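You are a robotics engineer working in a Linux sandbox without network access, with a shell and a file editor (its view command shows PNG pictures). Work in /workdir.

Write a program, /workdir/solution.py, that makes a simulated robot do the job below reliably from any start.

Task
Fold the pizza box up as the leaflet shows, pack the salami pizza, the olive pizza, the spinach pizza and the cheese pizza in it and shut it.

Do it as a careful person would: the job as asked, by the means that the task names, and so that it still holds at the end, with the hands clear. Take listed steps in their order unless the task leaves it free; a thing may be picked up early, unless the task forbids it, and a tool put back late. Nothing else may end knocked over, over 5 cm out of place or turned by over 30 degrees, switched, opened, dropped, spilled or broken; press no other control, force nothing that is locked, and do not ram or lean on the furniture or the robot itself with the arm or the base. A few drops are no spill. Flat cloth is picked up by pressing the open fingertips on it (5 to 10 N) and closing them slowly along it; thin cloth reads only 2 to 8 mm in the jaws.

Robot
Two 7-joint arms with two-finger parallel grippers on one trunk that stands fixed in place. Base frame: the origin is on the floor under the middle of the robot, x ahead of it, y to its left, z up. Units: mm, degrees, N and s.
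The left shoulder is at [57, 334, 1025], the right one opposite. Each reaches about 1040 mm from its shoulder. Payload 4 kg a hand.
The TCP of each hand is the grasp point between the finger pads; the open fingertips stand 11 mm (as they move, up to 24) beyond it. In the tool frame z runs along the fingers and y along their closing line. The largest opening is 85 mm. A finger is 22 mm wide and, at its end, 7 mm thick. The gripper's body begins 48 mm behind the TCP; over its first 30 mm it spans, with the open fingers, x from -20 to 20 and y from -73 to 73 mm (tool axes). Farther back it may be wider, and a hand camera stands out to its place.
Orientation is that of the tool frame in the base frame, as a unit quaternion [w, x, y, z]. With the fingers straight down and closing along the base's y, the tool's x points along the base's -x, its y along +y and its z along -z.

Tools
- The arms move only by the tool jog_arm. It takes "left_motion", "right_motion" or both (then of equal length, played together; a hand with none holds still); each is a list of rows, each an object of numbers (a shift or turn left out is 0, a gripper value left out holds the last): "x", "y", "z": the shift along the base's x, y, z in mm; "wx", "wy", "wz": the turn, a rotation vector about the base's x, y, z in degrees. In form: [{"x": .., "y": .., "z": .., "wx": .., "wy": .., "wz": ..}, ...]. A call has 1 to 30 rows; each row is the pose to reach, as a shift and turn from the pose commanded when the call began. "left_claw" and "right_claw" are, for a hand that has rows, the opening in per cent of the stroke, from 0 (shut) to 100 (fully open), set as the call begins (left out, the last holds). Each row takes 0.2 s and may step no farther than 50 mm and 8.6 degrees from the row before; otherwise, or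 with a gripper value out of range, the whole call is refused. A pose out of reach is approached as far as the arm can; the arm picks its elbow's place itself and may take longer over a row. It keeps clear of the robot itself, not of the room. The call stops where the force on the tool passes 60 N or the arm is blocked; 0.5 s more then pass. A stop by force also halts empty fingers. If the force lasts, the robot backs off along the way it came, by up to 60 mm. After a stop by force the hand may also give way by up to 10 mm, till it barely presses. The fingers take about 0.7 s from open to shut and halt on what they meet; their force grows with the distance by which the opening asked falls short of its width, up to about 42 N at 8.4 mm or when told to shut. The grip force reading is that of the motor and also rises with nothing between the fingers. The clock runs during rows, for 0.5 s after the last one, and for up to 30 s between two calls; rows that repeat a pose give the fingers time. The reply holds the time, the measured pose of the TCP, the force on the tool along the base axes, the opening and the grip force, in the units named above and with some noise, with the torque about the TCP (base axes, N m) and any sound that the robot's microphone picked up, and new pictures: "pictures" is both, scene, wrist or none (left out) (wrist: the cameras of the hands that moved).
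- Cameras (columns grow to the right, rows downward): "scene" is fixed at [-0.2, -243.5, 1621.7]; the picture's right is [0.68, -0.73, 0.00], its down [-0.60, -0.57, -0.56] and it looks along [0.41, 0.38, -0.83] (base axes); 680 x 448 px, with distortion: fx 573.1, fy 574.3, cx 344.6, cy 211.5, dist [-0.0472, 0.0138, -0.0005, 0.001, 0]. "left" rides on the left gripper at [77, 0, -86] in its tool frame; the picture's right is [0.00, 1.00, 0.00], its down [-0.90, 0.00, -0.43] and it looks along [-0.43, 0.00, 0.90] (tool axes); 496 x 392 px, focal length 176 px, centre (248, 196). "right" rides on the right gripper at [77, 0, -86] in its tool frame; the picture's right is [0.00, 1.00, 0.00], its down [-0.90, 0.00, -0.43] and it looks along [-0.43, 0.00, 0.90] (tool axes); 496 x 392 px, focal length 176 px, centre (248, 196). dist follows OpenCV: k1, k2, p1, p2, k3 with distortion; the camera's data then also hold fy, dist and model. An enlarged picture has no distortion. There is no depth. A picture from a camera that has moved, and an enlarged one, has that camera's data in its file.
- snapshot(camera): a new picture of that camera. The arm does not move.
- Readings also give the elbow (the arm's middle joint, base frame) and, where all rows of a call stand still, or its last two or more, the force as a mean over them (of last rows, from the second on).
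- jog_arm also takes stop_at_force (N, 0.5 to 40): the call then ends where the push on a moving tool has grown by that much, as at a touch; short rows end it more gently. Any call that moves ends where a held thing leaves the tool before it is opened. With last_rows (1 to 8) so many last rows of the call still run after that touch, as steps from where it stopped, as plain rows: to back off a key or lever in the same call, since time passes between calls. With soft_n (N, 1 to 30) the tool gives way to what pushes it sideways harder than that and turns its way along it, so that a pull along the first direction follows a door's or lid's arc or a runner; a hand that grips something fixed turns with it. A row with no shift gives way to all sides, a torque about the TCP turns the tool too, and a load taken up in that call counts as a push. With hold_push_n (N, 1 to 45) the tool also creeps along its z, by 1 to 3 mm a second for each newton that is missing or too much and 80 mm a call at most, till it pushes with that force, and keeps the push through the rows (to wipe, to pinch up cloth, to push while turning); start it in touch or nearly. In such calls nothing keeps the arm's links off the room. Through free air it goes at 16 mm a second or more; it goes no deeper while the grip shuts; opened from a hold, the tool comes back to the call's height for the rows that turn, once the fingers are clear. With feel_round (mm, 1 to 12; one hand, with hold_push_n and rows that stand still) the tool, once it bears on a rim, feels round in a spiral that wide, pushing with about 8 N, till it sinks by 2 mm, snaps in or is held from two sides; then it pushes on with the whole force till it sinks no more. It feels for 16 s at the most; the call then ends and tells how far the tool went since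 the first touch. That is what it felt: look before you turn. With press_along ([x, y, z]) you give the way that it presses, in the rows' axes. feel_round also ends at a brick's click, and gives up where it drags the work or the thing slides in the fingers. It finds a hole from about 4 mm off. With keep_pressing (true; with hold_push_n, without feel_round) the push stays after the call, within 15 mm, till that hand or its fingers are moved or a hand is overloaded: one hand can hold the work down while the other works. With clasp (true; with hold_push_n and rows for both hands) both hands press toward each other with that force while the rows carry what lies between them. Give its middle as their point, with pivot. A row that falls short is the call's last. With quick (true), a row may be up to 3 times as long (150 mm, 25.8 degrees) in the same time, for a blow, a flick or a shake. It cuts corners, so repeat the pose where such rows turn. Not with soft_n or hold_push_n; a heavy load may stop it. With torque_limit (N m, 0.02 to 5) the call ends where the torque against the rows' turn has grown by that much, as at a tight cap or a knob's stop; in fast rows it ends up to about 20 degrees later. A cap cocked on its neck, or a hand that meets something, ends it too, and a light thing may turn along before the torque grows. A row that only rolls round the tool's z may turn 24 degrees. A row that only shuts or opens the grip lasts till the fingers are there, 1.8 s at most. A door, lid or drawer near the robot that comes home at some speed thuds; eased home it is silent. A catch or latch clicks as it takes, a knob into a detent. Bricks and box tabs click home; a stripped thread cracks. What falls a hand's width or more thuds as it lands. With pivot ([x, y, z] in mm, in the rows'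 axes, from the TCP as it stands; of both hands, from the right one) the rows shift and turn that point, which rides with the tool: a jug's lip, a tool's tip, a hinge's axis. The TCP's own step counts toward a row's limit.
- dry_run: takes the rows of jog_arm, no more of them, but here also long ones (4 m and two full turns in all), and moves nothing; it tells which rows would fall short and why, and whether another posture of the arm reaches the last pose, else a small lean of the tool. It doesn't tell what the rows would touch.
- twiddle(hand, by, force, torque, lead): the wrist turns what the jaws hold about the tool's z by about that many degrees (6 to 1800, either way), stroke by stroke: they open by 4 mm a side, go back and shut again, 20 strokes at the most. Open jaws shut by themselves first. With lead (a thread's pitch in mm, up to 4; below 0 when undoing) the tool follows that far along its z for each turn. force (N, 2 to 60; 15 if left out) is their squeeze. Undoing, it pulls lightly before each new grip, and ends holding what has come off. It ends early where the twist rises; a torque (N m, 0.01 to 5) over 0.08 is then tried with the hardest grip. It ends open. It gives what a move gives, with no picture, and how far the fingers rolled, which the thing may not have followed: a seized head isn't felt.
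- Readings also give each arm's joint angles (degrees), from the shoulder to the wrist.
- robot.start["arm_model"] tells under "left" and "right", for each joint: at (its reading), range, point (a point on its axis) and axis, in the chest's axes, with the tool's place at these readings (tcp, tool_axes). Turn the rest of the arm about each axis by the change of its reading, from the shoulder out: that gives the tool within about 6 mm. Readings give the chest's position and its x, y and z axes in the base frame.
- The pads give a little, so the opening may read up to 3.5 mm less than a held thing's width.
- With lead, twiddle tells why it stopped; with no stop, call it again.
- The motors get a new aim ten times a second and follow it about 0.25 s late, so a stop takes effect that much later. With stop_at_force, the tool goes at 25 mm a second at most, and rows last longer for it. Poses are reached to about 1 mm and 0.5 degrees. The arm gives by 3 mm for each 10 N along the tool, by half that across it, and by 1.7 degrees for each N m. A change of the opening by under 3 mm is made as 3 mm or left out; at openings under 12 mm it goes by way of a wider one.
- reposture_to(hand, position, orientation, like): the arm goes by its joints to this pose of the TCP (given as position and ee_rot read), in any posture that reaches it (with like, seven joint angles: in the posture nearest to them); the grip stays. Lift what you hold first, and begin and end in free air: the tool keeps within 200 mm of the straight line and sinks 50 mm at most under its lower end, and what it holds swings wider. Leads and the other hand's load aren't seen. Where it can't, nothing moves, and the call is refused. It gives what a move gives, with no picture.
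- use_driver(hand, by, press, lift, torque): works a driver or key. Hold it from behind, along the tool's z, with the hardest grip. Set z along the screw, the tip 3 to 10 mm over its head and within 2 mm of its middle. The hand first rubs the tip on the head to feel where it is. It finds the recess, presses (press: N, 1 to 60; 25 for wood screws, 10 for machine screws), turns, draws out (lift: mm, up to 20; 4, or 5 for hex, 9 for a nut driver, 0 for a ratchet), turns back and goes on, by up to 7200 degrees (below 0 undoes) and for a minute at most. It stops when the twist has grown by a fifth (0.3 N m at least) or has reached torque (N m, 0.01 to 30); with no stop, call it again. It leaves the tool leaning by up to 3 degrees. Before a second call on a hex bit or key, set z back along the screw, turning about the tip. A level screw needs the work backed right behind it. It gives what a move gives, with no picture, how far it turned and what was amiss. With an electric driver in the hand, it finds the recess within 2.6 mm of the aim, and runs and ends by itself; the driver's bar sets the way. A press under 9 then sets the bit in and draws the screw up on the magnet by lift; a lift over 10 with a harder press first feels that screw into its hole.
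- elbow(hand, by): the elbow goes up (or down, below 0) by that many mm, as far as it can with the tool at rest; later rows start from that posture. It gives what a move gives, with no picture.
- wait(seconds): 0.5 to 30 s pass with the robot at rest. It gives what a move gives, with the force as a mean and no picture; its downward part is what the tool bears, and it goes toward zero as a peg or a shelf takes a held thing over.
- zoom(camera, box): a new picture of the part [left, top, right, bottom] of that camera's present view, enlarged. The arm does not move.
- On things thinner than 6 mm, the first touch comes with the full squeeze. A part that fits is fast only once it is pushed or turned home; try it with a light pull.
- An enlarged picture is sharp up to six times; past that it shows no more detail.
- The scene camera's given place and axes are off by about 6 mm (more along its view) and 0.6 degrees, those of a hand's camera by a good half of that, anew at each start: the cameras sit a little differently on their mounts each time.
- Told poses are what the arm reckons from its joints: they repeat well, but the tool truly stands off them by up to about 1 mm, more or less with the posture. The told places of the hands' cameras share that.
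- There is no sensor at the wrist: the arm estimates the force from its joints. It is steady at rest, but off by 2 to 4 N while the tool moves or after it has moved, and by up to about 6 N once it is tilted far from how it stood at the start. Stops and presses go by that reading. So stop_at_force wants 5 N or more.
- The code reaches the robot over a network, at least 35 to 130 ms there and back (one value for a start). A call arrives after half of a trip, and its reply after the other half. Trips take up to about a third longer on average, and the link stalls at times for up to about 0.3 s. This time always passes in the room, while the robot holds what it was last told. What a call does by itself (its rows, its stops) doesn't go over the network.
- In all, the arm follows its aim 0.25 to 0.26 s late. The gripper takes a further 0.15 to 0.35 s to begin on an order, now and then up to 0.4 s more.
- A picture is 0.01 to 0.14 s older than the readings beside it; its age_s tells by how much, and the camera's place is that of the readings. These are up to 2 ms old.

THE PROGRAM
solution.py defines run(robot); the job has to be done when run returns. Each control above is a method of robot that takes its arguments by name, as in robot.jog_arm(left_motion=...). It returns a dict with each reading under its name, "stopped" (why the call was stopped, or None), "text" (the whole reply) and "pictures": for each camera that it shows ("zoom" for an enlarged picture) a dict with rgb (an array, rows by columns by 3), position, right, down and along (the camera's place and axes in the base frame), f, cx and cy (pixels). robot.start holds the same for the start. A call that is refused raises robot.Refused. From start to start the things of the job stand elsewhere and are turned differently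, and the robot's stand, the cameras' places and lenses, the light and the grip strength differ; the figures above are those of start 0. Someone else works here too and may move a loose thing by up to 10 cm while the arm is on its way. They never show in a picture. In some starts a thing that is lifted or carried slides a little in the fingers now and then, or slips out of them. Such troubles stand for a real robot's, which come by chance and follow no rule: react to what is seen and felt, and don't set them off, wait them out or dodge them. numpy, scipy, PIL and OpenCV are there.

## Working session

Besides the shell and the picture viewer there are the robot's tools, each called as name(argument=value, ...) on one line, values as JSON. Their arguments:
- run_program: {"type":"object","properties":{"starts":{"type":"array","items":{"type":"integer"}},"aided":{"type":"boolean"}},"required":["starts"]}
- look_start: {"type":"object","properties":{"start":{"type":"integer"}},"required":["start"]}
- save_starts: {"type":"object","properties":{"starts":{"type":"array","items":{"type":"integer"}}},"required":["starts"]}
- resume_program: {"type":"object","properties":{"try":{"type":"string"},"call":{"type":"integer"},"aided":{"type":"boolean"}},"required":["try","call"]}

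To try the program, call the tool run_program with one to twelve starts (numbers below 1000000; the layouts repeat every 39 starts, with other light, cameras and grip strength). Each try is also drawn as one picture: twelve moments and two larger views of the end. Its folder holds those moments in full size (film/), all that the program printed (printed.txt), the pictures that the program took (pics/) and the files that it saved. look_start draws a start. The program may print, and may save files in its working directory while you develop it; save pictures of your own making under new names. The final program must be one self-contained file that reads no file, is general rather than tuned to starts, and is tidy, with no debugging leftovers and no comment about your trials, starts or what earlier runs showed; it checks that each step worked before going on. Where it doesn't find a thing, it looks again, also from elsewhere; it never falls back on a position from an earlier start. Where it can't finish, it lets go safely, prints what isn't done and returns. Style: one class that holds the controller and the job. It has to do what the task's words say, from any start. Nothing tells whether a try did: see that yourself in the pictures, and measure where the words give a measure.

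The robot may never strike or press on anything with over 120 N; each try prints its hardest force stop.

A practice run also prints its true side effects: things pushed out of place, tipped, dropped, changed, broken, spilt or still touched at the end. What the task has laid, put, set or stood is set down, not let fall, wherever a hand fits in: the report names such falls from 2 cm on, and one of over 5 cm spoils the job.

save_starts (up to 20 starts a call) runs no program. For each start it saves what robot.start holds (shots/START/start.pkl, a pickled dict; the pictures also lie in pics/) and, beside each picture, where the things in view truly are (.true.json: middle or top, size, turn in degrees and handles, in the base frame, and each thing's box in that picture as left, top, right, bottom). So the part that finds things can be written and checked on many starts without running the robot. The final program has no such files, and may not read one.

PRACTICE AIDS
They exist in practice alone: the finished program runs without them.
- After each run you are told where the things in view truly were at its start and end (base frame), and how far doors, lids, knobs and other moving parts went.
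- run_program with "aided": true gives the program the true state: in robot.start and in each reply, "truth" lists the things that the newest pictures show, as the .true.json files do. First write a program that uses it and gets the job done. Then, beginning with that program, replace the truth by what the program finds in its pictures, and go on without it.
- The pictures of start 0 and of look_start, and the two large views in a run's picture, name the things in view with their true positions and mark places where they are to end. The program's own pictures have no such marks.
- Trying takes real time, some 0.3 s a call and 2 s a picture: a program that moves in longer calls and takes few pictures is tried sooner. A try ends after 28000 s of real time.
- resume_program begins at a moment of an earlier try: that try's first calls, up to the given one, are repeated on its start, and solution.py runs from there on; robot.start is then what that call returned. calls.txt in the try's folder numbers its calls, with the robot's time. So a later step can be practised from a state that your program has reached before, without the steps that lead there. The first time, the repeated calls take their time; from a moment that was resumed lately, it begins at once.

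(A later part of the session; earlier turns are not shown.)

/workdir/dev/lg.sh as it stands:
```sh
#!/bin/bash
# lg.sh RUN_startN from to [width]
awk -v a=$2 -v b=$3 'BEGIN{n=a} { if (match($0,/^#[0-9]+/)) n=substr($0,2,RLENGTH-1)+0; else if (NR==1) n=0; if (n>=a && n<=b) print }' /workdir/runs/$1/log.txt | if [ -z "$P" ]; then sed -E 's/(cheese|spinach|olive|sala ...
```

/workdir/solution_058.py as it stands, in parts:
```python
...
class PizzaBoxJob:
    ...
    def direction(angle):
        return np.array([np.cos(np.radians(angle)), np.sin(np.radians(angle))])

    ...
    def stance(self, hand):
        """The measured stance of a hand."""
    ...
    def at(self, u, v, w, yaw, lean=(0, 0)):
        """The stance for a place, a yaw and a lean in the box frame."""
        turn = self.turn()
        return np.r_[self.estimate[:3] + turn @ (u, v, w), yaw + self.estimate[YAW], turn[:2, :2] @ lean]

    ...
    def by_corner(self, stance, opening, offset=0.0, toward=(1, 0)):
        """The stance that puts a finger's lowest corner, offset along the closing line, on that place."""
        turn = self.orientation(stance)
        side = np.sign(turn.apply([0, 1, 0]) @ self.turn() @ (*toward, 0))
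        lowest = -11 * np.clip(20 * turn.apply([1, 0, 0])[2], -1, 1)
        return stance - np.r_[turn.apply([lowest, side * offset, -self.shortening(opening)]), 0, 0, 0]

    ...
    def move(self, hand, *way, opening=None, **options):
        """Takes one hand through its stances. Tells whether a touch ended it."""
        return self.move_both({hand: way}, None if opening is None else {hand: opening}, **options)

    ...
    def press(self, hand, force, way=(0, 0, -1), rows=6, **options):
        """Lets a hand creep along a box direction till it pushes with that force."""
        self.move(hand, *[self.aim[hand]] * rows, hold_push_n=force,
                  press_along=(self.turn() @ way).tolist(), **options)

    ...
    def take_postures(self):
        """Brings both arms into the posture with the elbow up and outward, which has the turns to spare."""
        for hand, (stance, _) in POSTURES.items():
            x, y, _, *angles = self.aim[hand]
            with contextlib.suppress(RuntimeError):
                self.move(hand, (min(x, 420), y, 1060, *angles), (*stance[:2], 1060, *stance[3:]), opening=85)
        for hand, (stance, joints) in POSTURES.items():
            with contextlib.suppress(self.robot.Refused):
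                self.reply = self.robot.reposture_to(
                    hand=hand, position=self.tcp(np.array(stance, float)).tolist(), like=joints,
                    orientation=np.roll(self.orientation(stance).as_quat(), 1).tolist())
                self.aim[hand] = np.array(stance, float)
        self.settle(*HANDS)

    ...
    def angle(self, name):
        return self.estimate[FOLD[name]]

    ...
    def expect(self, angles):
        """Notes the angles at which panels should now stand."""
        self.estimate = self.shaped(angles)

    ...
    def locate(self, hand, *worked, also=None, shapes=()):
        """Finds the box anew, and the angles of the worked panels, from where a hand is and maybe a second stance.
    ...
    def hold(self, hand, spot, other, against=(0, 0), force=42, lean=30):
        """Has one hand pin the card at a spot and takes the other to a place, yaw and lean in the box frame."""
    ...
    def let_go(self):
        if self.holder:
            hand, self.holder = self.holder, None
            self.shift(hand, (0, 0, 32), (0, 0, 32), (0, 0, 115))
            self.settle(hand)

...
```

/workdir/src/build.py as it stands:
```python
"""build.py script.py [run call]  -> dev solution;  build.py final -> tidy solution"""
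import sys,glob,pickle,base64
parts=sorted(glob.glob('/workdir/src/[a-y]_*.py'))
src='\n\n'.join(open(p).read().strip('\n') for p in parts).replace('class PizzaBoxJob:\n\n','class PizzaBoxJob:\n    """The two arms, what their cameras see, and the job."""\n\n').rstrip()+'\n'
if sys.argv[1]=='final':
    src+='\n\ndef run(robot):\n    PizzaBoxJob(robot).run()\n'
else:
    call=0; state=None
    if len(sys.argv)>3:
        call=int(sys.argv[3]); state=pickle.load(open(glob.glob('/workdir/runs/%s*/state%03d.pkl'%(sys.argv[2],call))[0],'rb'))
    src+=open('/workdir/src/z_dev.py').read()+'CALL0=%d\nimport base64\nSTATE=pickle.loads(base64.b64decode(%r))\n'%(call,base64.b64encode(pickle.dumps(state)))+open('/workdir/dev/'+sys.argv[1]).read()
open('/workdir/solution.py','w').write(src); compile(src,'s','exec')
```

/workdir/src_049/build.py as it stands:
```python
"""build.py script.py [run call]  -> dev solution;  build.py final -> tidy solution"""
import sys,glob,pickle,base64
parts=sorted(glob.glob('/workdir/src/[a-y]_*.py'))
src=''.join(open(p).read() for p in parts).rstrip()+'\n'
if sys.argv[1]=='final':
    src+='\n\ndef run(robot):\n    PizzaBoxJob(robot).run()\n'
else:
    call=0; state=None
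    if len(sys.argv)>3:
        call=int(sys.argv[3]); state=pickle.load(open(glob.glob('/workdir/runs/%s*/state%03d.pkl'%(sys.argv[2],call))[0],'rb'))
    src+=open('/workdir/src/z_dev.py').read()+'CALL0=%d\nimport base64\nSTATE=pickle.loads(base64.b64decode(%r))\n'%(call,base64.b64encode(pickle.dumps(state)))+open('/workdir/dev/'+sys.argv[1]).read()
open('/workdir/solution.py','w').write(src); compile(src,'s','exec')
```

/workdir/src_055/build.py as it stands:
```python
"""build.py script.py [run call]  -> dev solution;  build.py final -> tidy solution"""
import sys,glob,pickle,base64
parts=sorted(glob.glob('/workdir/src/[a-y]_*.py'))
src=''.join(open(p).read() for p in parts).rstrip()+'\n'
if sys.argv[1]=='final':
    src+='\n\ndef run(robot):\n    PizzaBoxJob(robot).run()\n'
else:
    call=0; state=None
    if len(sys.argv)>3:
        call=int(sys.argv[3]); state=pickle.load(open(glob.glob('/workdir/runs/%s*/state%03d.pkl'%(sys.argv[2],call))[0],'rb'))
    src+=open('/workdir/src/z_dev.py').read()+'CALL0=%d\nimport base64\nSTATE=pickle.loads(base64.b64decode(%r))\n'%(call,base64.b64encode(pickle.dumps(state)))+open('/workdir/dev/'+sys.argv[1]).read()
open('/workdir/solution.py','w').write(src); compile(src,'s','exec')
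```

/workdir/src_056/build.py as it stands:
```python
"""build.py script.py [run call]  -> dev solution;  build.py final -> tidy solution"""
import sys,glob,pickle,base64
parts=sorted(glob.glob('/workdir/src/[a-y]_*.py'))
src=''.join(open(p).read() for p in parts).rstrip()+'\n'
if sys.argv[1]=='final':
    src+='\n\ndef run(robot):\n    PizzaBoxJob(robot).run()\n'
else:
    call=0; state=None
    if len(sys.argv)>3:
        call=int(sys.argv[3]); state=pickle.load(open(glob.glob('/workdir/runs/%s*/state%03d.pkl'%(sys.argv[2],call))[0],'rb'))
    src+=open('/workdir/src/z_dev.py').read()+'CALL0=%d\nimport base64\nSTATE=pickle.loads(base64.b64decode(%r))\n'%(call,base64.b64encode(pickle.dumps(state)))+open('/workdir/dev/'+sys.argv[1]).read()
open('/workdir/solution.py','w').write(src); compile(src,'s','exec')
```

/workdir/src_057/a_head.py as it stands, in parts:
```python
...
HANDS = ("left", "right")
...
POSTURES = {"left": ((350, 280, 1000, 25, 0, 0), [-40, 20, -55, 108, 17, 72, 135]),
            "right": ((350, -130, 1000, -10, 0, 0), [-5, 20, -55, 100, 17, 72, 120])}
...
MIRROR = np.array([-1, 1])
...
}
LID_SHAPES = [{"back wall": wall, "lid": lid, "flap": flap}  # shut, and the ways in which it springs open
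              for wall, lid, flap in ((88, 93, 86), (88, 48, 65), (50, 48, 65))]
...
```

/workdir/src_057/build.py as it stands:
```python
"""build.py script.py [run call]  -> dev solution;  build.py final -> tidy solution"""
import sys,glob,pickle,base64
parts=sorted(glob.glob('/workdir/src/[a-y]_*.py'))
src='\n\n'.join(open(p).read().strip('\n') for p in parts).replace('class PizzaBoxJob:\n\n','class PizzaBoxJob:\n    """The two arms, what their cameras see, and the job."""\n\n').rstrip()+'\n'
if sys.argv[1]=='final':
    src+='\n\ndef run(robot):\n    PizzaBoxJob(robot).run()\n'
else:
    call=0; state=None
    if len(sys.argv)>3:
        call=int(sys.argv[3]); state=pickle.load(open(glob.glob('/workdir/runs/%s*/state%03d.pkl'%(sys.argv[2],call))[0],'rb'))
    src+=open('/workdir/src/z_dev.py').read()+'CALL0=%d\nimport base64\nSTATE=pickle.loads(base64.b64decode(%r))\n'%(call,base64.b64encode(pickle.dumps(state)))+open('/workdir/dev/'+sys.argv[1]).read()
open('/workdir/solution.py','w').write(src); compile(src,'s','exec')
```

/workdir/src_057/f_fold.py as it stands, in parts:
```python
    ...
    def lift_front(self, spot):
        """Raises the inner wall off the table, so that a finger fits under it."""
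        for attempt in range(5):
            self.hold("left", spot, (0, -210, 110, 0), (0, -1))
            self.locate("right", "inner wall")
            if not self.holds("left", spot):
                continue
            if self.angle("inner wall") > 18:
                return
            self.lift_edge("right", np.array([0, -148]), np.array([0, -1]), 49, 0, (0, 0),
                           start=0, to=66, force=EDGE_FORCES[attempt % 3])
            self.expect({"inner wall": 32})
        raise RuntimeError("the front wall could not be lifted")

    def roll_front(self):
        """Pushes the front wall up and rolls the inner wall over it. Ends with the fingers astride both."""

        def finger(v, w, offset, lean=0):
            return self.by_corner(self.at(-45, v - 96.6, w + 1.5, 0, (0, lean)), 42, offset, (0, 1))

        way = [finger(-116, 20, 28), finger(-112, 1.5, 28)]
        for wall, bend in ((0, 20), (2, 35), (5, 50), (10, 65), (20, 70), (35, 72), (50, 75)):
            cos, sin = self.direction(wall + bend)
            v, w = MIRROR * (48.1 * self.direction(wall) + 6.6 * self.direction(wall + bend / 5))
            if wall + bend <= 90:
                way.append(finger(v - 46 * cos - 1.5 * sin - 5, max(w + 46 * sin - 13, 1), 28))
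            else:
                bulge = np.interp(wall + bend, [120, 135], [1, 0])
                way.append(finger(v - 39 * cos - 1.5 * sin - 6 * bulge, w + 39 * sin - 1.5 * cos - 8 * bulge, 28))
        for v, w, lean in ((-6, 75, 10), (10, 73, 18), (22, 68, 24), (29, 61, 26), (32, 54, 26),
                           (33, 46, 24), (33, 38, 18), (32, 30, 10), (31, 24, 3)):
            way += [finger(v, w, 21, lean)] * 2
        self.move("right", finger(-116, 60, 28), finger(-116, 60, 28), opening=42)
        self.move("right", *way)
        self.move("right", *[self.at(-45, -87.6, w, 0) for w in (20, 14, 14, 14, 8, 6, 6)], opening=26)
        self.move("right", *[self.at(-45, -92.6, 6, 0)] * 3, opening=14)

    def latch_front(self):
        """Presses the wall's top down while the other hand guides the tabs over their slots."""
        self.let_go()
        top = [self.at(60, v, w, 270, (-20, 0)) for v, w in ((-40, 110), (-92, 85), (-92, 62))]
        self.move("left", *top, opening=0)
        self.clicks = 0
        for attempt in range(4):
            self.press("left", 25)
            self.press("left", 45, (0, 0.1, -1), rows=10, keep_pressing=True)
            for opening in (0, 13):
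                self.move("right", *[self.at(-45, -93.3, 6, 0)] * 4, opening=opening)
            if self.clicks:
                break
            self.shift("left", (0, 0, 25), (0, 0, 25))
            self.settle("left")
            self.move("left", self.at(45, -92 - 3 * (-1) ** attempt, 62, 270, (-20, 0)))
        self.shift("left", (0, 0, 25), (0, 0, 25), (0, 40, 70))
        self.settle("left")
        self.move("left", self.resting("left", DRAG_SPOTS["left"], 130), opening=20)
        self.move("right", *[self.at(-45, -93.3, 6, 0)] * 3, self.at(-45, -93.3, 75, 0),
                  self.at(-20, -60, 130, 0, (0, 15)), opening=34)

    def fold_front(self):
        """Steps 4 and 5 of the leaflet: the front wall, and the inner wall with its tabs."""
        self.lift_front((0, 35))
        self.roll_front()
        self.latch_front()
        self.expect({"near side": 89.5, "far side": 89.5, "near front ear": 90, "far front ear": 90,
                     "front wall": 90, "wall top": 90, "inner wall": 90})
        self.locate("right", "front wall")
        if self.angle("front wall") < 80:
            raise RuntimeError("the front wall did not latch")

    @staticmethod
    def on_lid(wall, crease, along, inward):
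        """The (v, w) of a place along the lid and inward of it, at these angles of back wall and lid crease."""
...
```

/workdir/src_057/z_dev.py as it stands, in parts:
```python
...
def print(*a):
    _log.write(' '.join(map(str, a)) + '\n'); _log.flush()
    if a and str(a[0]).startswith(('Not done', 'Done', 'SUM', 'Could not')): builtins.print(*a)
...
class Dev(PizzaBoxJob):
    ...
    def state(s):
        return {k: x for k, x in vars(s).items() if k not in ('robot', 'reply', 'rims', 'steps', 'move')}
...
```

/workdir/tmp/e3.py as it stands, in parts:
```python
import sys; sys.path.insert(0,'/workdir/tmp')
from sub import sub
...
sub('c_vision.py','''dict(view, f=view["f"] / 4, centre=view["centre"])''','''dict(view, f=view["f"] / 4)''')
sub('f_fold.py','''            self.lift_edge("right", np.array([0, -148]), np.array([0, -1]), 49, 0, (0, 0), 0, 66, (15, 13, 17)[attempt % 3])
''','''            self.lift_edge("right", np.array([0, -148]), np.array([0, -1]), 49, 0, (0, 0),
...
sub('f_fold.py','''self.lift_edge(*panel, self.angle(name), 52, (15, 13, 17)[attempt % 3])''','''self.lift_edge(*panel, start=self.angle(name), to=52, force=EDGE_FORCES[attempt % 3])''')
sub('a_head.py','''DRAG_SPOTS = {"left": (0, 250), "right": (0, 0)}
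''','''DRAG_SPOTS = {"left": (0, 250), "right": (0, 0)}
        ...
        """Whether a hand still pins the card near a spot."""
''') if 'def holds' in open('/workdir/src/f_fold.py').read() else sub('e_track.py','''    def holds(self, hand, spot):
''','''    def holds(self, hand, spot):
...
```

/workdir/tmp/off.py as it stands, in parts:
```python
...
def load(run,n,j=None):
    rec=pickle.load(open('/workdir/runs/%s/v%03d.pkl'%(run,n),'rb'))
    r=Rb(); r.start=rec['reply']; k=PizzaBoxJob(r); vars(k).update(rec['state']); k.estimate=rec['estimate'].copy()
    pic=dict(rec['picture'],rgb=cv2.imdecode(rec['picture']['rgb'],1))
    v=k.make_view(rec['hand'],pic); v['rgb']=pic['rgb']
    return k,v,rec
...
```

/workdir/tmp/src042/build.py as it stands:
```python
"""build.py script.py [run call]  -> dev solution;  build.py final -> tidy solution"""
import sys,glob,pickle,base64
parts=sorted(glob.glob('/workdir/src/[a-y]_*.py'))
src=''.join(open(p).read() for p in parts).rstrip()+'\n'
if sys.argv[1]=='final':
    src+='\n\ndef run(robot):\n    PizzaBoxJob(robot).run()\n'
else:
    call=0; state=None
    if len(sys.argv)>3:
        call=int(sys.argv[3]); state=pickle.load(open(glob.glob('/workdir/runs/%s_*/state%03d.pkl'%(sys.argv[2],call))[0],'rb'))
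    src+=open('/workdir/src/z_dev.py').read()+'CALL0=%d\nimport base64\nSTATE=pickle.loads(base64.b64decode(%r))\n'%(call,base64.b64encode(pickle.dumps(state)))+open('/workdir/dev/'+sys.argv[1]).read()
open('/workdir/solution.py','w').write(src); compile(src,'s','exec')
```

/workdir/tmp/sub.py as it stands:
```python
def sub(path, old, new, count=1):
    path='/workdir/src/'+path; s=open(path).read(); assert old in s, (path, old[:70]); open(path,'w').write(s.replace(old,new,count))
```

resume_program(try="059_start2015", call=173, aided=true)

```text
start 2015: the program ran to its end; ended at 282 s after 3 calls; force stops 1, the hardest at 60 N; side effects: pizza box is still touched; pizza box front is still touched; pizza box inner is still touched; picture: runs/062_start2015/film.png
truly, at the start (base frame, mm): pizza box middle [373.0, 162.0, 741.0], turned 2.0 degrees; salami pizza middle [424.0, -106.0, 760.0], turned 92.0 degrees; pizza box inside top [373.0, 164.0, 743.0], turned 2.0 degrees; olive pizza middle [432.0, -190.0, 760.0], turned 94.0 degrees; spinach pizza middle [311.0, -116.0, 760.0], turned 96.0 degrees; cheese pizza middle [318.0, -200.0, 760.0], turned 98.0 degrees; pizza box right side middle [488.0, 167.0, 741.0], turned to 0.0 degrees (shut 90.0, open 0.0); green shaker lid middle [670.0, -100.0, 820.0], turned -90.0 degrees; pizza box back wall middle [368.0, 283.0, 741.0], turned to -0.0 degrees (shut 90.0, open 0.0); pizza box right back ear middle [484.0, 287.0, 741.0], turned to 0.0 degrees (shut 90.0, open 0.0); serving board middle [371.0, -153.0, 745.0], turned 95.0 degrees; pizza box front wall middle [378.0, 41.0, 741.0], turned to -0.0 degrees (shut 90.0, open 0.0); pizza box right front ear middle [493.0, 44.0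, 741.0], turned to -0.0 degrees (shut 90.0, open 0.0); leaflet middle [696.0, 183.0, 873.0], turned -92.0 degrees; pizza box wall top middle [379.0, 14.0, 741.0], turned to -0.0 degrees (shut 90.0, open 0.0); pizza box left side middle [257.0, 158.0, 741.0], turned to 0.0 degrees (shut 90.0, open 0.0)
truly, at the end (base frame, mm): pizza box middle [400.0, 217.0, 742.0], turned 0.0 degrees; salami pizza middle [424.0, -106.0, 760.0], turned 92.0 degrees; pizza box inside top [400.0, 219.0, 743.0], turned 0.0 degrees; pizza box left front ear middle [336.0, 124.0, 767.0], turned to 89.9 degrees (shut 90.0, open 0.0); pizza box inner wall middle [400.0, 130.0, 771.0], turned to 124.0 degrees (shut 90.0, open 0.0); pizza box front wall middle [400.0, 121.0, 766.0], turned to 90.5 degrees (shut 90.0, open 0.0); pizza box wall top middle [400.0, 123.0, 792.0], turned to 43.8 degrees (shut 90.0, open 0.0); pizza box right back ear middle [466.0, 309.0, 767.0], turned to 92.1 degrees (shut 90.0, open 0.0); pizza box left back ear middle [335.0, 308.0, 767.0], turned to 94.7 degrees (shut 90.0, open 0.0); pizza box back wall middle [401.0, 338.0, 742.0], turned to -0.0 degrees (shut 90.0, open 0.0); pizza box right side middle [493.0, 217.0, 766.0], turned to 87.2 degrees (shut 90.0, open 0.0); pizza box left side middle [307.0, 217.0, 766.0], turned to 87.2 degrees (shut 90.0, open 0.0); pizza box lid middle [401.0, 453.0, 741.0], turned to -0.0 degrees (shut 90.0, open 0.0); pizza box right lid wing middle [507.0, 456.0, 742.0], turned to 0.1 degrees (shut 90.0, open 0.0); pizza box left lid wing middle [295.0, 457.0, 742.0], turned to 0.1 degrees (shut 90.0, open 0.0); serving board middle [371.0, -153.0, 745.0], turned 95.0 degrees
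truly, parts that move: pizza box right side turns from 90 (shut) to 0 (open) degrees: 0 at the start, 0 to 87.2 on the way, 87.2 at the end; pizza box back wall turns from 90 (shut) to 0 (open) degrees: -0 at the start, -0 to -0 on the way, -0 at the end; pizza box right back ear turns from 90 (shut) to 0 (open) degrees: 0 at the start, 0 to 92.1 on the way, 92.1 at the end; pizza box front wall turns from 90 (shut) to 0 (open) degrees: -0 at the start, -0 to 90.5 on the way, 90.5 at the end; pizza box right front ear turns from 90 (shut) to 0 (open) degrees: -0 at the start, -0 to 89.9 on the way, 89.9 at the end; pizza box wall top turns from 90 (shut) to 0 (open) degrees: -0 at the start, -0 to 43.8 on the way, 43.8 at the end; pizza box left side turns from 90 (shut) to 0 (open) degrees: 0 at the start, 0 to 87.2 on the way, 87.2 at the end; pizza box left front ear turns from 90 (shut) to 0 (open) degrees: 90.7 at the start, 89.7 to 90.7 on the way, 89.9 at the end
time_s: 281.3 | left_position: [401.4, 255.3, 769.5] | left_ee_rot: [0.183, 0.683, 0.684, -0.182] | left_wrist_force: [-0.5, 2.4, -0.5] | left_mean force: [-1.15, 10.11, 43.25] | left_opening: 18.4 | left_grip_force: 0.0 | right_position: [354.9, 127.3, 768.5] | right_ee_rot: [-0.002, 0.001, 1.0, 0.0] | right_wrist_force: [-2.1, -0.3, -0.3] | right_mean force: [0.74, 10.26, -3.39] | right_opening: 18.9 | right_grip_force: 15.3 | stops so far: 1, the hardest at 60 N | stopped in row 3 (left hand): the force on the tool passed its limit at 60 N (the readings are from after the stop); the commanded pose is now the measured one
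left [401.4 243.3 748.7 -89.9   0.1 -29.9]
right [354.8 127.3 744.5  -0.1  -0.2   0. ]
SUM {'name': 'pizza box', 'centre': [400.0, 217.0, 741.0], 'size': [183.0, 193.0, 3.0], 'yaw': 0.0, 'tilt': 0, 'foot_top_z': [740.0, 743.0]}
```

resume_program(try="059_start2015", call=172, aided=true)

```text
start 2015: the program ran to its end; ended at 281 s after 3 calls; force stops 0; side effects: pizza box is still touched; pizza box inner is still touched; picture: runs/063_start2015/film.png
truly, at the start (base frame, mm): pizza box middle [373.0, 162.0, 741.0], turned 2.0 degrees; salami pizza middle [424.0, -106.0, 760.0], turned 92.0 degrees; pizza box inside top [373.0, 164.0, 743.0], turned 2.0 degrees; olive pizza middle [432.0, -190.0, 760.0], turned 94.0 degrees; spinach pizza middle [311.0, -116.0, 760.0], turned 96.0 degrees; cheese pizza middle [318.0, -200.0, 760.0], turned 98.0 degrees; pizza box right side middle [488.0, 167.0, 741.0], turned to 0.0 degrees (shut 90.0, open 0.0); green shaker lid middle [670.0, -100.0, 820.0], turned -90.0 degrees; pizza box back wall middle [368.0, 283.0, 741.0], turned to -0.0 degrees (shut 90.0, open 0.0); pizza box right back ear middle [484.0, 287.0, 741.0], turned to 0.0 degrees (shut 90.0, open 0.0); serving board middle [371.0, -153.0, 745.0], turned 95.0 degrees; pizza box front wall middle [378.0, 41.0, 741.0], turned to -0.0 degrees (shut 90.0, open 0.0); pizza box right front ear middle [493.0, 44.0, 741.0], turned to -0.0 degrees (shut 90.0, open 0.0); leaflet middle [696.0, 183.0, 873.0], turned -92.0 degrees; pizza box wall top middle [379.0, 14.0, 741.0], turned to -0.0 degrees (shut 90.0, open 0.0); pizza box left side middle [257.0, 158.0, 741.0], turned to 0.0 degrees (shut 90.0, open 0.0)
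truly, at the end (base frame, mm): pizza box middle [399.0, 217.0, 741.0], turned 0.0 degrees; salami pizza middle [424.0, -106.0, 760.0], turned 92.0 degrees; pizza box inside top [399.0, 218.0, 743.0], turned 0.0 degrees; pizza box left front ear middle [336.0, 123.0, 767.0], turned to 89.7 degrees (shut 90.0, open 0.0); pizza box inner wall middle [399.0, 133.0, 773.0], turned to 124.0 degrees (shut 90.0, open 0.0); pizza box front wall middle [399.0, 120.0, 766.0], turned to 90.3 degrees (shut 90.0, open 0.0); pizza box wall top middle [399.0, 122.0, 792.0], turned to 32.9 degrees (shut 90.0, open 0.0); pizza box right back ear middle [465.0, 309.0, 767.0], turned to 92.1 degrees (shut 90.0, open 0.0); pizza box left back ear middle [333.0, 307.0, 767.0], turned to 94.7 degrees (shut 90.0, open 0.0); pizza box back wall middle [399.0, 337.0, 741.0], turned to 0.0 degrees (shut 90.0, open 0.0); pizza box left side middle [306.0, 216.0, 766.0], turned to 86.9 degrees (shut 90.0, open 0.0); pizza box right side middle [492.0, 217.0, 766.0], turned to 86.9 degrees (shut 90.0, open 0.0); pizza box right front ear middle [463.0, 123.0, 767.0], turned to 89.7 degrees (shut 90.0, open 0.0); pizza box lid middle [399.0, 453.0, 742.0], turned to -0.0 degrees (shut 90.0, open 0.0); pizza box right lid wing middle [504.0, 456.0, 742.0], turned to 0.1 degrees (shut 90.0, open 0.0); pizza box left lid wing middle [293.0, 456.0, 742.0], turned to 0.1 degrees (shut 90.0, open 0.0)
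truly, parts that move: pizza box right side turns from 90 (shut) to 0 (open) degrees: 0 at the start, 0 to 86.9 on the way, 86.9 at the end; pizza box back wall turns from 90 (shut) to 0 (open) degrees: -0 at the start, -0 to -0 on the way, 0 at the end; pizza box right back ear turns from 90 (shut) to 0 (open) degrees: 0 at the start, 0 to 92.1 on the way, 92.1 at the end; pizza box front wall turns from 90 (shut) to 0 (open) degrees: -0 at the start, -0 to 90.5 on the way, 90.3 at the end; pizza box right front ear turns from 90 (shut) to 0 (open) degrees: -0 at the start, -0 to 89.8 on the way, 89.7 at the end; pizza box wall top turns from 90 (shut) to 0 (open) degrees: -0 at the start, -0 to 36.3 on the way, 32.9 at the end; pizza box left side turns from 90 (shut) to 0 (open) degrees: 0 at the start, 0 to 86.9 on the way, 86.9 at the end; pizza box left front ear turns from 90 (shut) to 0 (open) degrees: 90.7 at the start, 89.7 to 90.7 on the way, 89.7 at the end
time_s: 280.3 | left_position: [400.6, 255.4, 768.8] | left_ee_rot: [0.183, 0.682, 0.684, -0.182] | left_wrist_force: [-1.6, 9.6, 39.9] | left_still pressing with: 42 | left_opening: 19.5 | left_grip_force: 3.8 | right_position: [354.2, 130.5, 770.3] | right_ee_rot: [0.002, 0.001, 1.0, 0.003] | right_wrist_force: [1.1, 3.0, 0.8] | right_opening: 25.9 | right_grip_force: 2.0
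left [400.7 243.4 748.  -89.8   0.1 -29.9]
right [354.3 130.6 746.3  -0.1   0.2   0.3]
SUM {'name': 'pizza box', 'centre': [399.0, 217.0, 741.0], 'size': [183.0, 193.0, 3.0], 'yaw': 0.0, 'tilt': 0, 'foot_top_z': [740.0, 743.0]}
```

```bash
cd /workdir && cat tmp/sub.py
cat > tmp/e60.py <<'E'
import sys; sys.path.insert(0,'/workdir/tmp')
from sub import sub
sub('a_head.py','''LID_SHAPES = [''','''FLAT, SPRUNG, LATCHED = FRONT_SHAPES = [{"front wall": wall, "wall top": top, "inner wall": inner}
                                        for wall, top, inner in ((0, 0, 32), (50, 30, 70), (90, 90, 90))]
LID_SHAPES = [''')
sub('f_fold.py','''        """Raises the inner wall off the table, so that a finger fits under it."""
        for attempt in range(5):
            self.hold("left", spot, (0, -210, 110, 0), (0, -1))
            self.locate("right", "inner wall")
''','''        """Raises the inner wall off the table, so that a finger fits under it."""
        for attempt in range(5):
            self.hold("left", spot, (0, -210, 110, 0), (0, -1))
            if self.angle("front wall") > 25:
                self.locate("right", "front wall", shapes=FRONT_SHAPES)
            if self.angle("front wall") <= 25:
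                self.locate("right", "inner wall")
''')
sub('f_fold.py','''            self.expect({"inner wall": 32})
''','''            self.expect(FLAT)
''')
old=open('/workdir/src/f_fold.py').read()
a=old.index('    def roll_front(self):'); b=old.index('    def latch_front(self):')
sub('f_fold.py',old[a:b],'''    def roll_front(self):
        """Pushes the front wall up and rolls the inner wall over it. Ends with the fingers astride both.

        A wall that has sprung back from a roll is pushed up by the outer finger, while the inner one passes over it.
        """

        def finger(v, w, offset, lean=0):
            return self.by_corner(self.at(-45, v - 96.6, w + 1.5, 0, (0, lean)), 42, offset, (0, 1))

        def behind(wall, bend):
            cos, sin = self.direction(wall + bend)
            v, w = MIRROR * (48.1 * self.direction(wall) + 6.6 * self.direction(wall + bend / 5))
            if wall + bend <= 90:
                return finger(v - 46 * cos - 1.5 * sin - 5, max(w + 46 * sin - 13, 1), 28)
            bulge = np.interp(wall + bend, [120, 135], [1, 0])
            return finger(v - 39 * cos - 1.5 * sin - 6 * bulge, w + 39 * sin - 1.5 * cos - 8 * bulge, 28)

        if self.angle("front wall") > 25:
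            way = [finger(v, w, 21, 45) for v, w in ((-45, 100), (-45, 55), (-10, 64), (8, 66), (20, 66))]
            over = [(27, 63, 35)]
        else:
            way = [finger(-116, 60, 28), finger(-116, 20, 28), finger(-112, 1.5, 28)]
            way += [behind(*bent) for bent in ((0, 20), (2, 35), (5, 50), (10, 65), (20, 70), (35, 72), (50, 75))]
            over = [(-6, 75, 10), (10, 73, 18), (22, 68, 24), (29, 61, 26)]
        for v, w, lean in over + [(32, 54, 26), (33, 46, 24), (33, 38, 18), (32, 30, 10), (31, 24, 3)]:
            way += [finger(v, w, 21, lean)] * 2
        self.move("right", way[0], way[0], opening=42)
        self.expect(SPRUNG)
        self.move("right", *way[1:])
        self.move("right", *[self.at(-45, -87.6, w, 0) for w in (20, 14, 14, 14, 8, 6, 6)], opening=26)

''')
sub('f_fold.py','''        self.let_go()
        top = [''','''        self.let_go()
        self.move("right", *[self.at(-45, -92.6, 6, 0)] * 3, opening=14)
        top = [''')
sub('f_fold.py','''            self.press("left", 25)
            self.press("left", 45, (0, 0.1, -1), rows=10, keep_pressing=True)
            for opening in (0, 13):
                self.move("right", *[self.at(-45, -93.3, 6, 0)] * 4, opening=opening)
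''','''            with contextlib.suppress(RuntimeError):
                self.press("left", 25)
                self.press("left", 45, (0, 0.1, -1), rows=10, keep_pressing=True)
                for opening in (0, 13):
                    self.move("right", *[self.at(-45, -93.3, 6, 0)] * 4, opening=opening)
''')
sub('f_fold.py','''        self.roll_front()
        self.latch_front()
        self.expect({"near side": 89.5, "far side": 89.5, "near front ear": 90, "far front ear": 90,
                     "front wall": 90, "wall top": 90, "inner wall": 90})
''','''        if self.angle("front wall") < 80:
            self.roll_front()
            self.latch_front()
        self.expect({"near side": 89.5, "far side": 89.5, "near front ear": 90, "far front ear": 90, **LATCHED})
''')
sub('f_fold.py','''        if self.angle("front wall") < 80:
            raise RuntimeError("the front wall did not latch")''','''        if self.angle("front wall") < 80:
            self.expect(SPRUNG)
            raise RuntimeError("the front wall did not latch")''')
E
python3 tmp/e60.py && python3 - <<'E'
import pickle,numpy as np
s=pickle.load(open('/workdir/runs/060_start2015/state198.pkl','rb'))
pickle.dump(s,open('/workdir/runs/060_start2015/state183.pkl','wb'))
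E
cat > dev/sprung.py <<'E'
def script(j):
    j.holder = None
    for h in HANDS: j.aim[h] = np.array(POSTURES[h][0], float); j.aim[h] = j.stance(h)
    j.estimate[:2] = 399, 217
    j.expect(SPRUNG)
    j.attempt('front', j.fold_front)
    print('SUM ok')
E
python3 src/build.py sprung.py 060_start2015 183
```

```text
def sub(path, old, new, count=1):
    path='/workdir/src/'+path; s=open(path).read(); assert old in s, (path, old[:70]); open(path,'w').write(s.replace(old,new,count))
```

resume_program(try="059_start2015", call=183, aided=true)

```text
start 2015: the program ran to its end; ended at 359 s after 28 calls; force stops 1, the hardest at 60 N; side effects: none; picture: runs/064_start2015/film.png
truly, at the start (base frame, mm): pizza box middle [373.0, 162.0, 741.0], turned 2.0 degrees; salami pizza middle [424.0, -106.0, 760.0], turned 92.0 degrees; pizza box inside top [373.0, 164.0, 743.0], turned 2.0 degrees; olive pizza middle [432.0, -190.0, 760.0], turned 94.0 degrees; spinach pizza middle [311.0, -116.0, 760.0], turned 96.0 degrees; cheese pizza middle [318.0, -200.0, 760.0], turned 98.0 degrees; pizza box right side middle [488.0, 167.0, 741.0], turned to 0.0 degrees (shut 90.0, open 0.0); green shaker lid middle [670.0, -100.0, 820.0], turned -90.0 degrees; pizza box back wall middle [368.0, 283.0, 741.0], turned to -0.0 degrees (shut 90.0, open 0.0); pizza box right back ear middle [484.0, 287.0, 741.0], turned to 0.0 degrees (shut 90.0, open 0.0); serving board middle [371.0, -153.0, 745.0], turned 95.0 degrees; pizza box front wall middle [378.0, 41.0, 741.0], turned to -0.0 degrees (shut 90.0, open 0.0); pizza box right front ear middle [493.0, 44.0, 741.0], turned to -0.0 degrees (shut 90.0, open 0.0); leaflet middle [696.0, 183.0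, 873.0], turned -92.0 degrees; pizza box wall top middle [379.0, 14.0, 741.0], turned to -0.0 degrees (shut 90.0, open 0.0); pizza box left side middle [257.0, 158.0, 741.0], turned to 0.0 degrees (shut 90.0, open 0.0)
truly, at the end (base frame, mm): pizza box middle [385.0, 175.0, 742.0], turned -2.0 degrees; salami pizza middle [424.0, -106.0, 760.0], turned 92.0 degrees; pizza box inside top [385.0, 177.0, 743.0], turned -2.0 degrees; olive pizza middle [432.0, -190.0, 760.0], turned 94.0 degrees; spinach pizza middle [311.0, -116.0, 760.0], turned 96.0 degrees; cheese pizza middle [318.0, -200.0, 760.0], turned 98.0 degrees; pizza box wall top middle [382.0, 82.0, 790.0], turned to 89.1 degrees (shut 90.0, open 0.0); pizza box inner wall middle [382.0, 86.0, 766.0], turned to 90.0 degrees (shut 90.0, open 0.0); pizza box front wall middle [382.0, 79.0, 766.0], turned to 89.4 degrees (shut 90.0, open 0.0); pizza box left front ear middle [319.0, 84.0, 766.0], turned to 89.6 degrees (shut 90.0, open 0.0); pizza box right front ear middle [444.0, 80.0, 766.0], turned to 89.6 degrees (shut 90.0, open 0.0); pizza box lid middle [392.0, 412.0, 741.0], turned to 0.0 degrees (shut 90.0, open 0.0); pizza box left side middle [293.0, 178.0, 766.0], turned to 89.2 degrees (shut 90.0, open 0.0); pizza box lid flap middle [396.0, 522.0, 742.0], turned to 0.1 degrees (shut 90.0, open 0.0); pizza box right side middle [477.0, 172.0, 766.0], turned to 89.2 degrees (shut 90.0, open 0.0); pizza box left lid wing middle [287.0, 418.0, 742.0], turned to 0.2 degrees (shut 90.0, open 0.0)
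truly, parts that move: pizza box right side turns from 90 (shut) to 0 (open) degrees: 0 at the start, 0 to 89.2 on the way, 89.2 at the end; pizza box back wall turns from 90 (shut) to 0 (open) degrees: -0 at the start, -0.5 to 0.9 on the way, -0 at the end; pizza box right back ear turns from 90 (shut) to 0 (open) degrees: 0 at the start, 0 to 92.1 on the way, 91.5 at the end; pizza box front wall turns from 90 (shut) to 0 (open) degrees: -0 at the start, -0 to 90.5 on the way, 89.4 at the end; pizza box right front ear turns from 90 (shut) to 0 (open) degrees: -0 at the start, -0 to 89.9 on the way, 89.6 at the end; pizza box wall top turns from 90 (shut) to 0 (open) degrees: -0 at the start, -0 to 90.6 on the way, 89.1 at the end; pizza box left side turns from 90 (shut) to 0 (open) degrees: 0 at the start, 0 to 89.2 on the way, 89.2 at the end; pizza box left front ear turns from 90 (shut) to 0 (open) degrees: 90.7 at the start, 88.5 to 90.7 on the way, 89.6 at the end
SUM ok
```

```bash
cd /workdir && dev/lg.sh $(ls runs | tail -1) 183 260 170
```

```text
#184 311s hold L [-18.1 39. 167.2 181.1 0.1 -18.9] F[-1.7] o20.0 g0 R [-16.6 -259. 164.4 -3.5] F[0.5 -0.6 1.8] o85.1 g0 
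 T: inner_wall=70 wall_top=26 Nback_ear=94 Fback_ear=92 front_wall=50 Nside=86 Fside=85 Ffront_ear=88 Nfront_ear=88
#185 314s hold L [-0.1 24.5 114.8 270.1 -0.3 -30.1] F[-1.3 0.1 -2.8] o20.0 g0 R [0.2 -209.9 109.7 0.1] F[-1.8 0.1 2.] o85.1 g0 
 E#187 L [0.0, 0.86, 0.86, 0.86] [384.1 176.3 740.3 -1.7] err [0.1 0.3] near front ear 95(88), far front ear 95(88), far back ear 95(92), wall top 30(26)
#188 318s hold L [0.1 26.2 65.1 270. 0.2 -29.9] F[-0.2] o20.0 g0 
#189 321s hold L [0.9 26.4 8.4 270.1 0.2 -29.7] F[0.4] o20.0 g0 stopped in row 14 (left hand): touch
#190 323s hold L [1.1 25.7 7.4 270.1 0.5 -29.5] F[-2.7 11.3 41.5] o21.1 g4 
 E#192 R [0.92, 0.74, 0.92, 0.81] [front wall 50] [384.1 175.7 740.3 -1.8] err [0.1 -0.3] near front ear 95(88), far front ear 95(88), far back ear 95(92), wall top 30(26
#193 326s roll_front R [-45.5 -155. 84.8 0.2 -0.1 44.9] F[1.4 1.2 1.1] o42.4 g0 
#194 331s roll_front R [-45.5 -85.9 22.5 0.2 -0.2 3.1] F[-0.6 3.6 2.9] o42.9 g1 
 T: inner_wall=102 wall_top=34 front_wall=85 Fside=88 Nside=88
#195 333s roll_front R [-44.5 -87.2 5.7 0.2] F[1.2 3.8 3.1] o25.9 g1 
 T: Nfront_ear=90 inner_wall=118 front_wall=89 wall_top=41 Ffront_ear=90
#196 334s let_go L [0.1 20.9 38.3 270.3 0.4 -29.8] F[0.4 0.4 -1.7] o20.0 g0 stopped in row 3 (left hand): LEFT
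 T: inner_wall=116
#197 335s let_go L [1. 26.4 122.3 270.2 0.8 -29.1] F[0.4 -0.4 -3.] o20.0 g0 
#199 339s latch_front R [-44.6 -93. 5.7 0.3] F[-0.7 1.6 2.1] o14.7 g2 
 T: inner_wall=121 front_wall=90 wall_top=52
#200 341s latch_front L [59.5 -92.3 62.1 270. -20.4 -0.1] F[1.1 1.8 -0.7] o0.0 g34 
#201 343s latch_front L [60.2 -92.3 54.6 270.1 -20.5 -0.1] F[0.6 2.2 1.2] o0.0 g35 stopped in row 6 (right hand): LEFT
 T: inner_wall=112 wall_top=61
#202 344s latch_front L [60.3 -92.3 55. 270. -20.3 -0.2] F[1.1 1.5 -0.7] o0.0 g35 
#203 346s latch_front L [60.2 -91.9 52.4 269.8 -20.2 -0.4] F[-8.1 5.2 45.] o0.0 g33 
 T: inner_wall=103 front_wall=89 wall_top=71
#204 348s latch_front R [-45.3 -95.3 5.8 0.1] F[-0.7 1.1 1.2] o9.1 g38 
 T: inner_wall=106 wall_top=74
#205 350s latch_front R [-45.3 -93.6 6. 0.1] F[0.3] o13.1 g0 heard: click, click
 T: inner_wall=90 wall_top=91 Nside=89 Fside=89
#206 352s latch_front L [60.6 -50.6 97.9 269.9 -19.8 -0.] F[-0.1 1.3 -0.9] o0.0 g34 
 T: wall_top=89
#208 355s latch_front L [-0.7 240.4 135.2 269.9 -0.1 -30.2] F[-0.6] o20.0 g0 
#209 358s latch_front R [-20. -59.5 130. 0.3 -0.3 15.3] F[-1.1] o33.9 g0 
 E#211 R [0.85] [front wall 89] [384.5 176.1 740.3 -1.9] err [-0.5 1.1] far back ear 95(92)
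SUM ok
real time 61.92992401123047 cpu 1.936062594
```

```bash
cd /workdir && cat > dev/nolatch.py <<'E'
def script(j):
    move, latch = j.move, j.latch_front
    def weak(hand, *way, **k):
        if hand == 'right' and k.get('opening') in (0, 13): return False
        return move(hand, *way, **k)
    n = [0]
    def latch_once():
        n[0] += 1
        j.move = weak if n[0] == 1 else move
        latch(); j.move = move
    j.mark = lambda: None
    j.state = lambda: None
    j.latch_front = latch_once
    print('SUM', j.attempt('front', j.fold_front))
E
python3 src/build.py nolatch.py 060_start2015 198
```

```text
(no output)
```

resume_program(try="060_start2015", call=198, aided=true)

```text
start 2015: the program ran to its end; ended at 502 s after 96 calls; force stops 0; side effects: none; picture: runs/065_start2015/film.png
truly, at the start (base frame, mm): pizza box middle [373.0, 162.0, 741.0], turned 2.0 degrees; salami pizza middle [424.0, -106.0, 760.0], turned 92.0 degrees; pizza box inside top [373.0, 164.0, 743.0], turned 2.0 degrees; olive pizza middle [432.0, -190.0, 760.0], turned 94.0 degrees; spinach pizza middle [311.0, -116.0, 760.0], turned 96.0 degrees; cheese pizza middle [318.0, -200.0, 760.0], turned 98.0 degrees; pizza box right side middle [488.0, 167.0, 741.0], turned to 0.0 degrees (shut 90.0, open 0.0); green shaker lid middle [670.0, -100.0, 820.0], turned -90.0 degrees; pizza box back wall middle [368.0, 283.0, 741.0], turned to -0.0 degrees (shut 90.0, open 0.0); pizza box right back ear middle [484.0, 287.0, 741.0], turned to 0.0 degrees (shut 90.0, open 0.0); serving board middle [371.0, -153.0, 745.0], turned 95.0 degrees; pizza box front wall middle [378.0, 41.0, 741.0], turned to -0.0 degrees (shut 90.0, open 0.0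); pizza box right front ear middle [493.0, 44.0, 741.0], turned to -0.0 degrees (shut 90.0, open 0.0); leaflet middle [696.0, 183.0, 873.0], turned -92.0 degrees; pizza box wall top middle [379.0, 14.0, 741.0], turned to -0.0 degrees (shut 90.0, open 0.0); pizza box left side middle [257.0, 158.0, 741.0], turned to 0.0 degrees (shut 90.0, open 0.0)
truly, at the end (base frame, mm): pizza box middle [397.0, 214.0, 742.0], turned -2.0 degrees; salami pizza middle [424.0, -106.0, 760.0], turned 92.0 degrees; pizza box inside top [397.0, 215.0, 743.0], turned -2.0 degrees; olive pizza middle [432.0, -190.0, 760.0], turned 94.0 degrees; spinach pizza middle [311.0, -116.0, 760.0], turned 96.0 degrees; cheese pizza middle [318.0, -200.0, 760.0], turned 98.0 degrees; pizza box wall top middle [394.0, 120.0, 790.0], turned to 88.6 degrees (shut 90.0, open 0.0); pizza box inner wall middle [394.0, 124.0, 766.0], turned to 90.5 degrees (shut 90.0, open 0.0); pizza box front wall middle [394.0, 117.0, 766.0], turned to 89.4 degrees (shut 90.0, open 0.0); pizza box left front ear middle [331.0, 122.0, 766.0], turned to 89.6 degrees (shut 90.0, open 0.0); pizza box right front ear middle [457.0, 118.0, 766.0], turned to 89.6 degrees (shut 90.0, open 0.0); pizza box lid middle [404.0, 450.0, 741.0], turned to 0.1 degrees (shut 90.0, open 0.0); pizza box left side middle [305.0, 217.0, 766.0], turned to 89.2 degrees (shut 90.0, open 0.0); pizza box right side middle [489.0, 211.0, 766.0], turned to 89.2 degrees (shut 90.0, open 0.0); pizza box lid flap middle [408.0, 561.0, 742.0], turned to 0.1 degrees (shut 90.0, open 0.0); pizza box left lid wing middle [299.0, 456.0, 742.0], turned to 0.3 degrees (shut 90.0, open 0.0)
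truly, parts that move: pizza box right side turns from 90 (shut) to 0 (open) degrees: 0 at the start, 0 to 148.2 on the way, 89.2 at the end; pizza box back wall turns from 90 (shut) to 0 (open) degrees: -0 at the start, -1.2 to 1.1 on the way, -0.1 at the end; pizza box right back ear turns from 90 (shut) to 0 (open) degrees: 0 at the start, -34.7 to 172 on the way, 92.4 at the end; pizza box front wall turns from 90 (shut) to 0 (open) degrees: -0 at the start, -0.1 to 90.5 on the way, 89.4 at the end; pizza box right front ear turns from 90 (shut) to 0 (open) degrees: -0 at the start, -34.8 to 171.6 on the way, 89.6 at the end; pizza box wall top turns from 90 (shut) to 0 (open) degrees: -0 at the start, -0 to 90.1 on the way, 88.6 at the end; pizza box left side turns from 90 (shut) to 0 (open) degrees: 0 at the start, 0 to 143.1 on the way, 89.2 at the end; pizza box left back ear turns from 90 (shut) to 0 (open) degrees: 0 at the start, -19.6 to 172 on the way, 93.3 at the end
Could not front: the front wall did not latch.
SUM True
```

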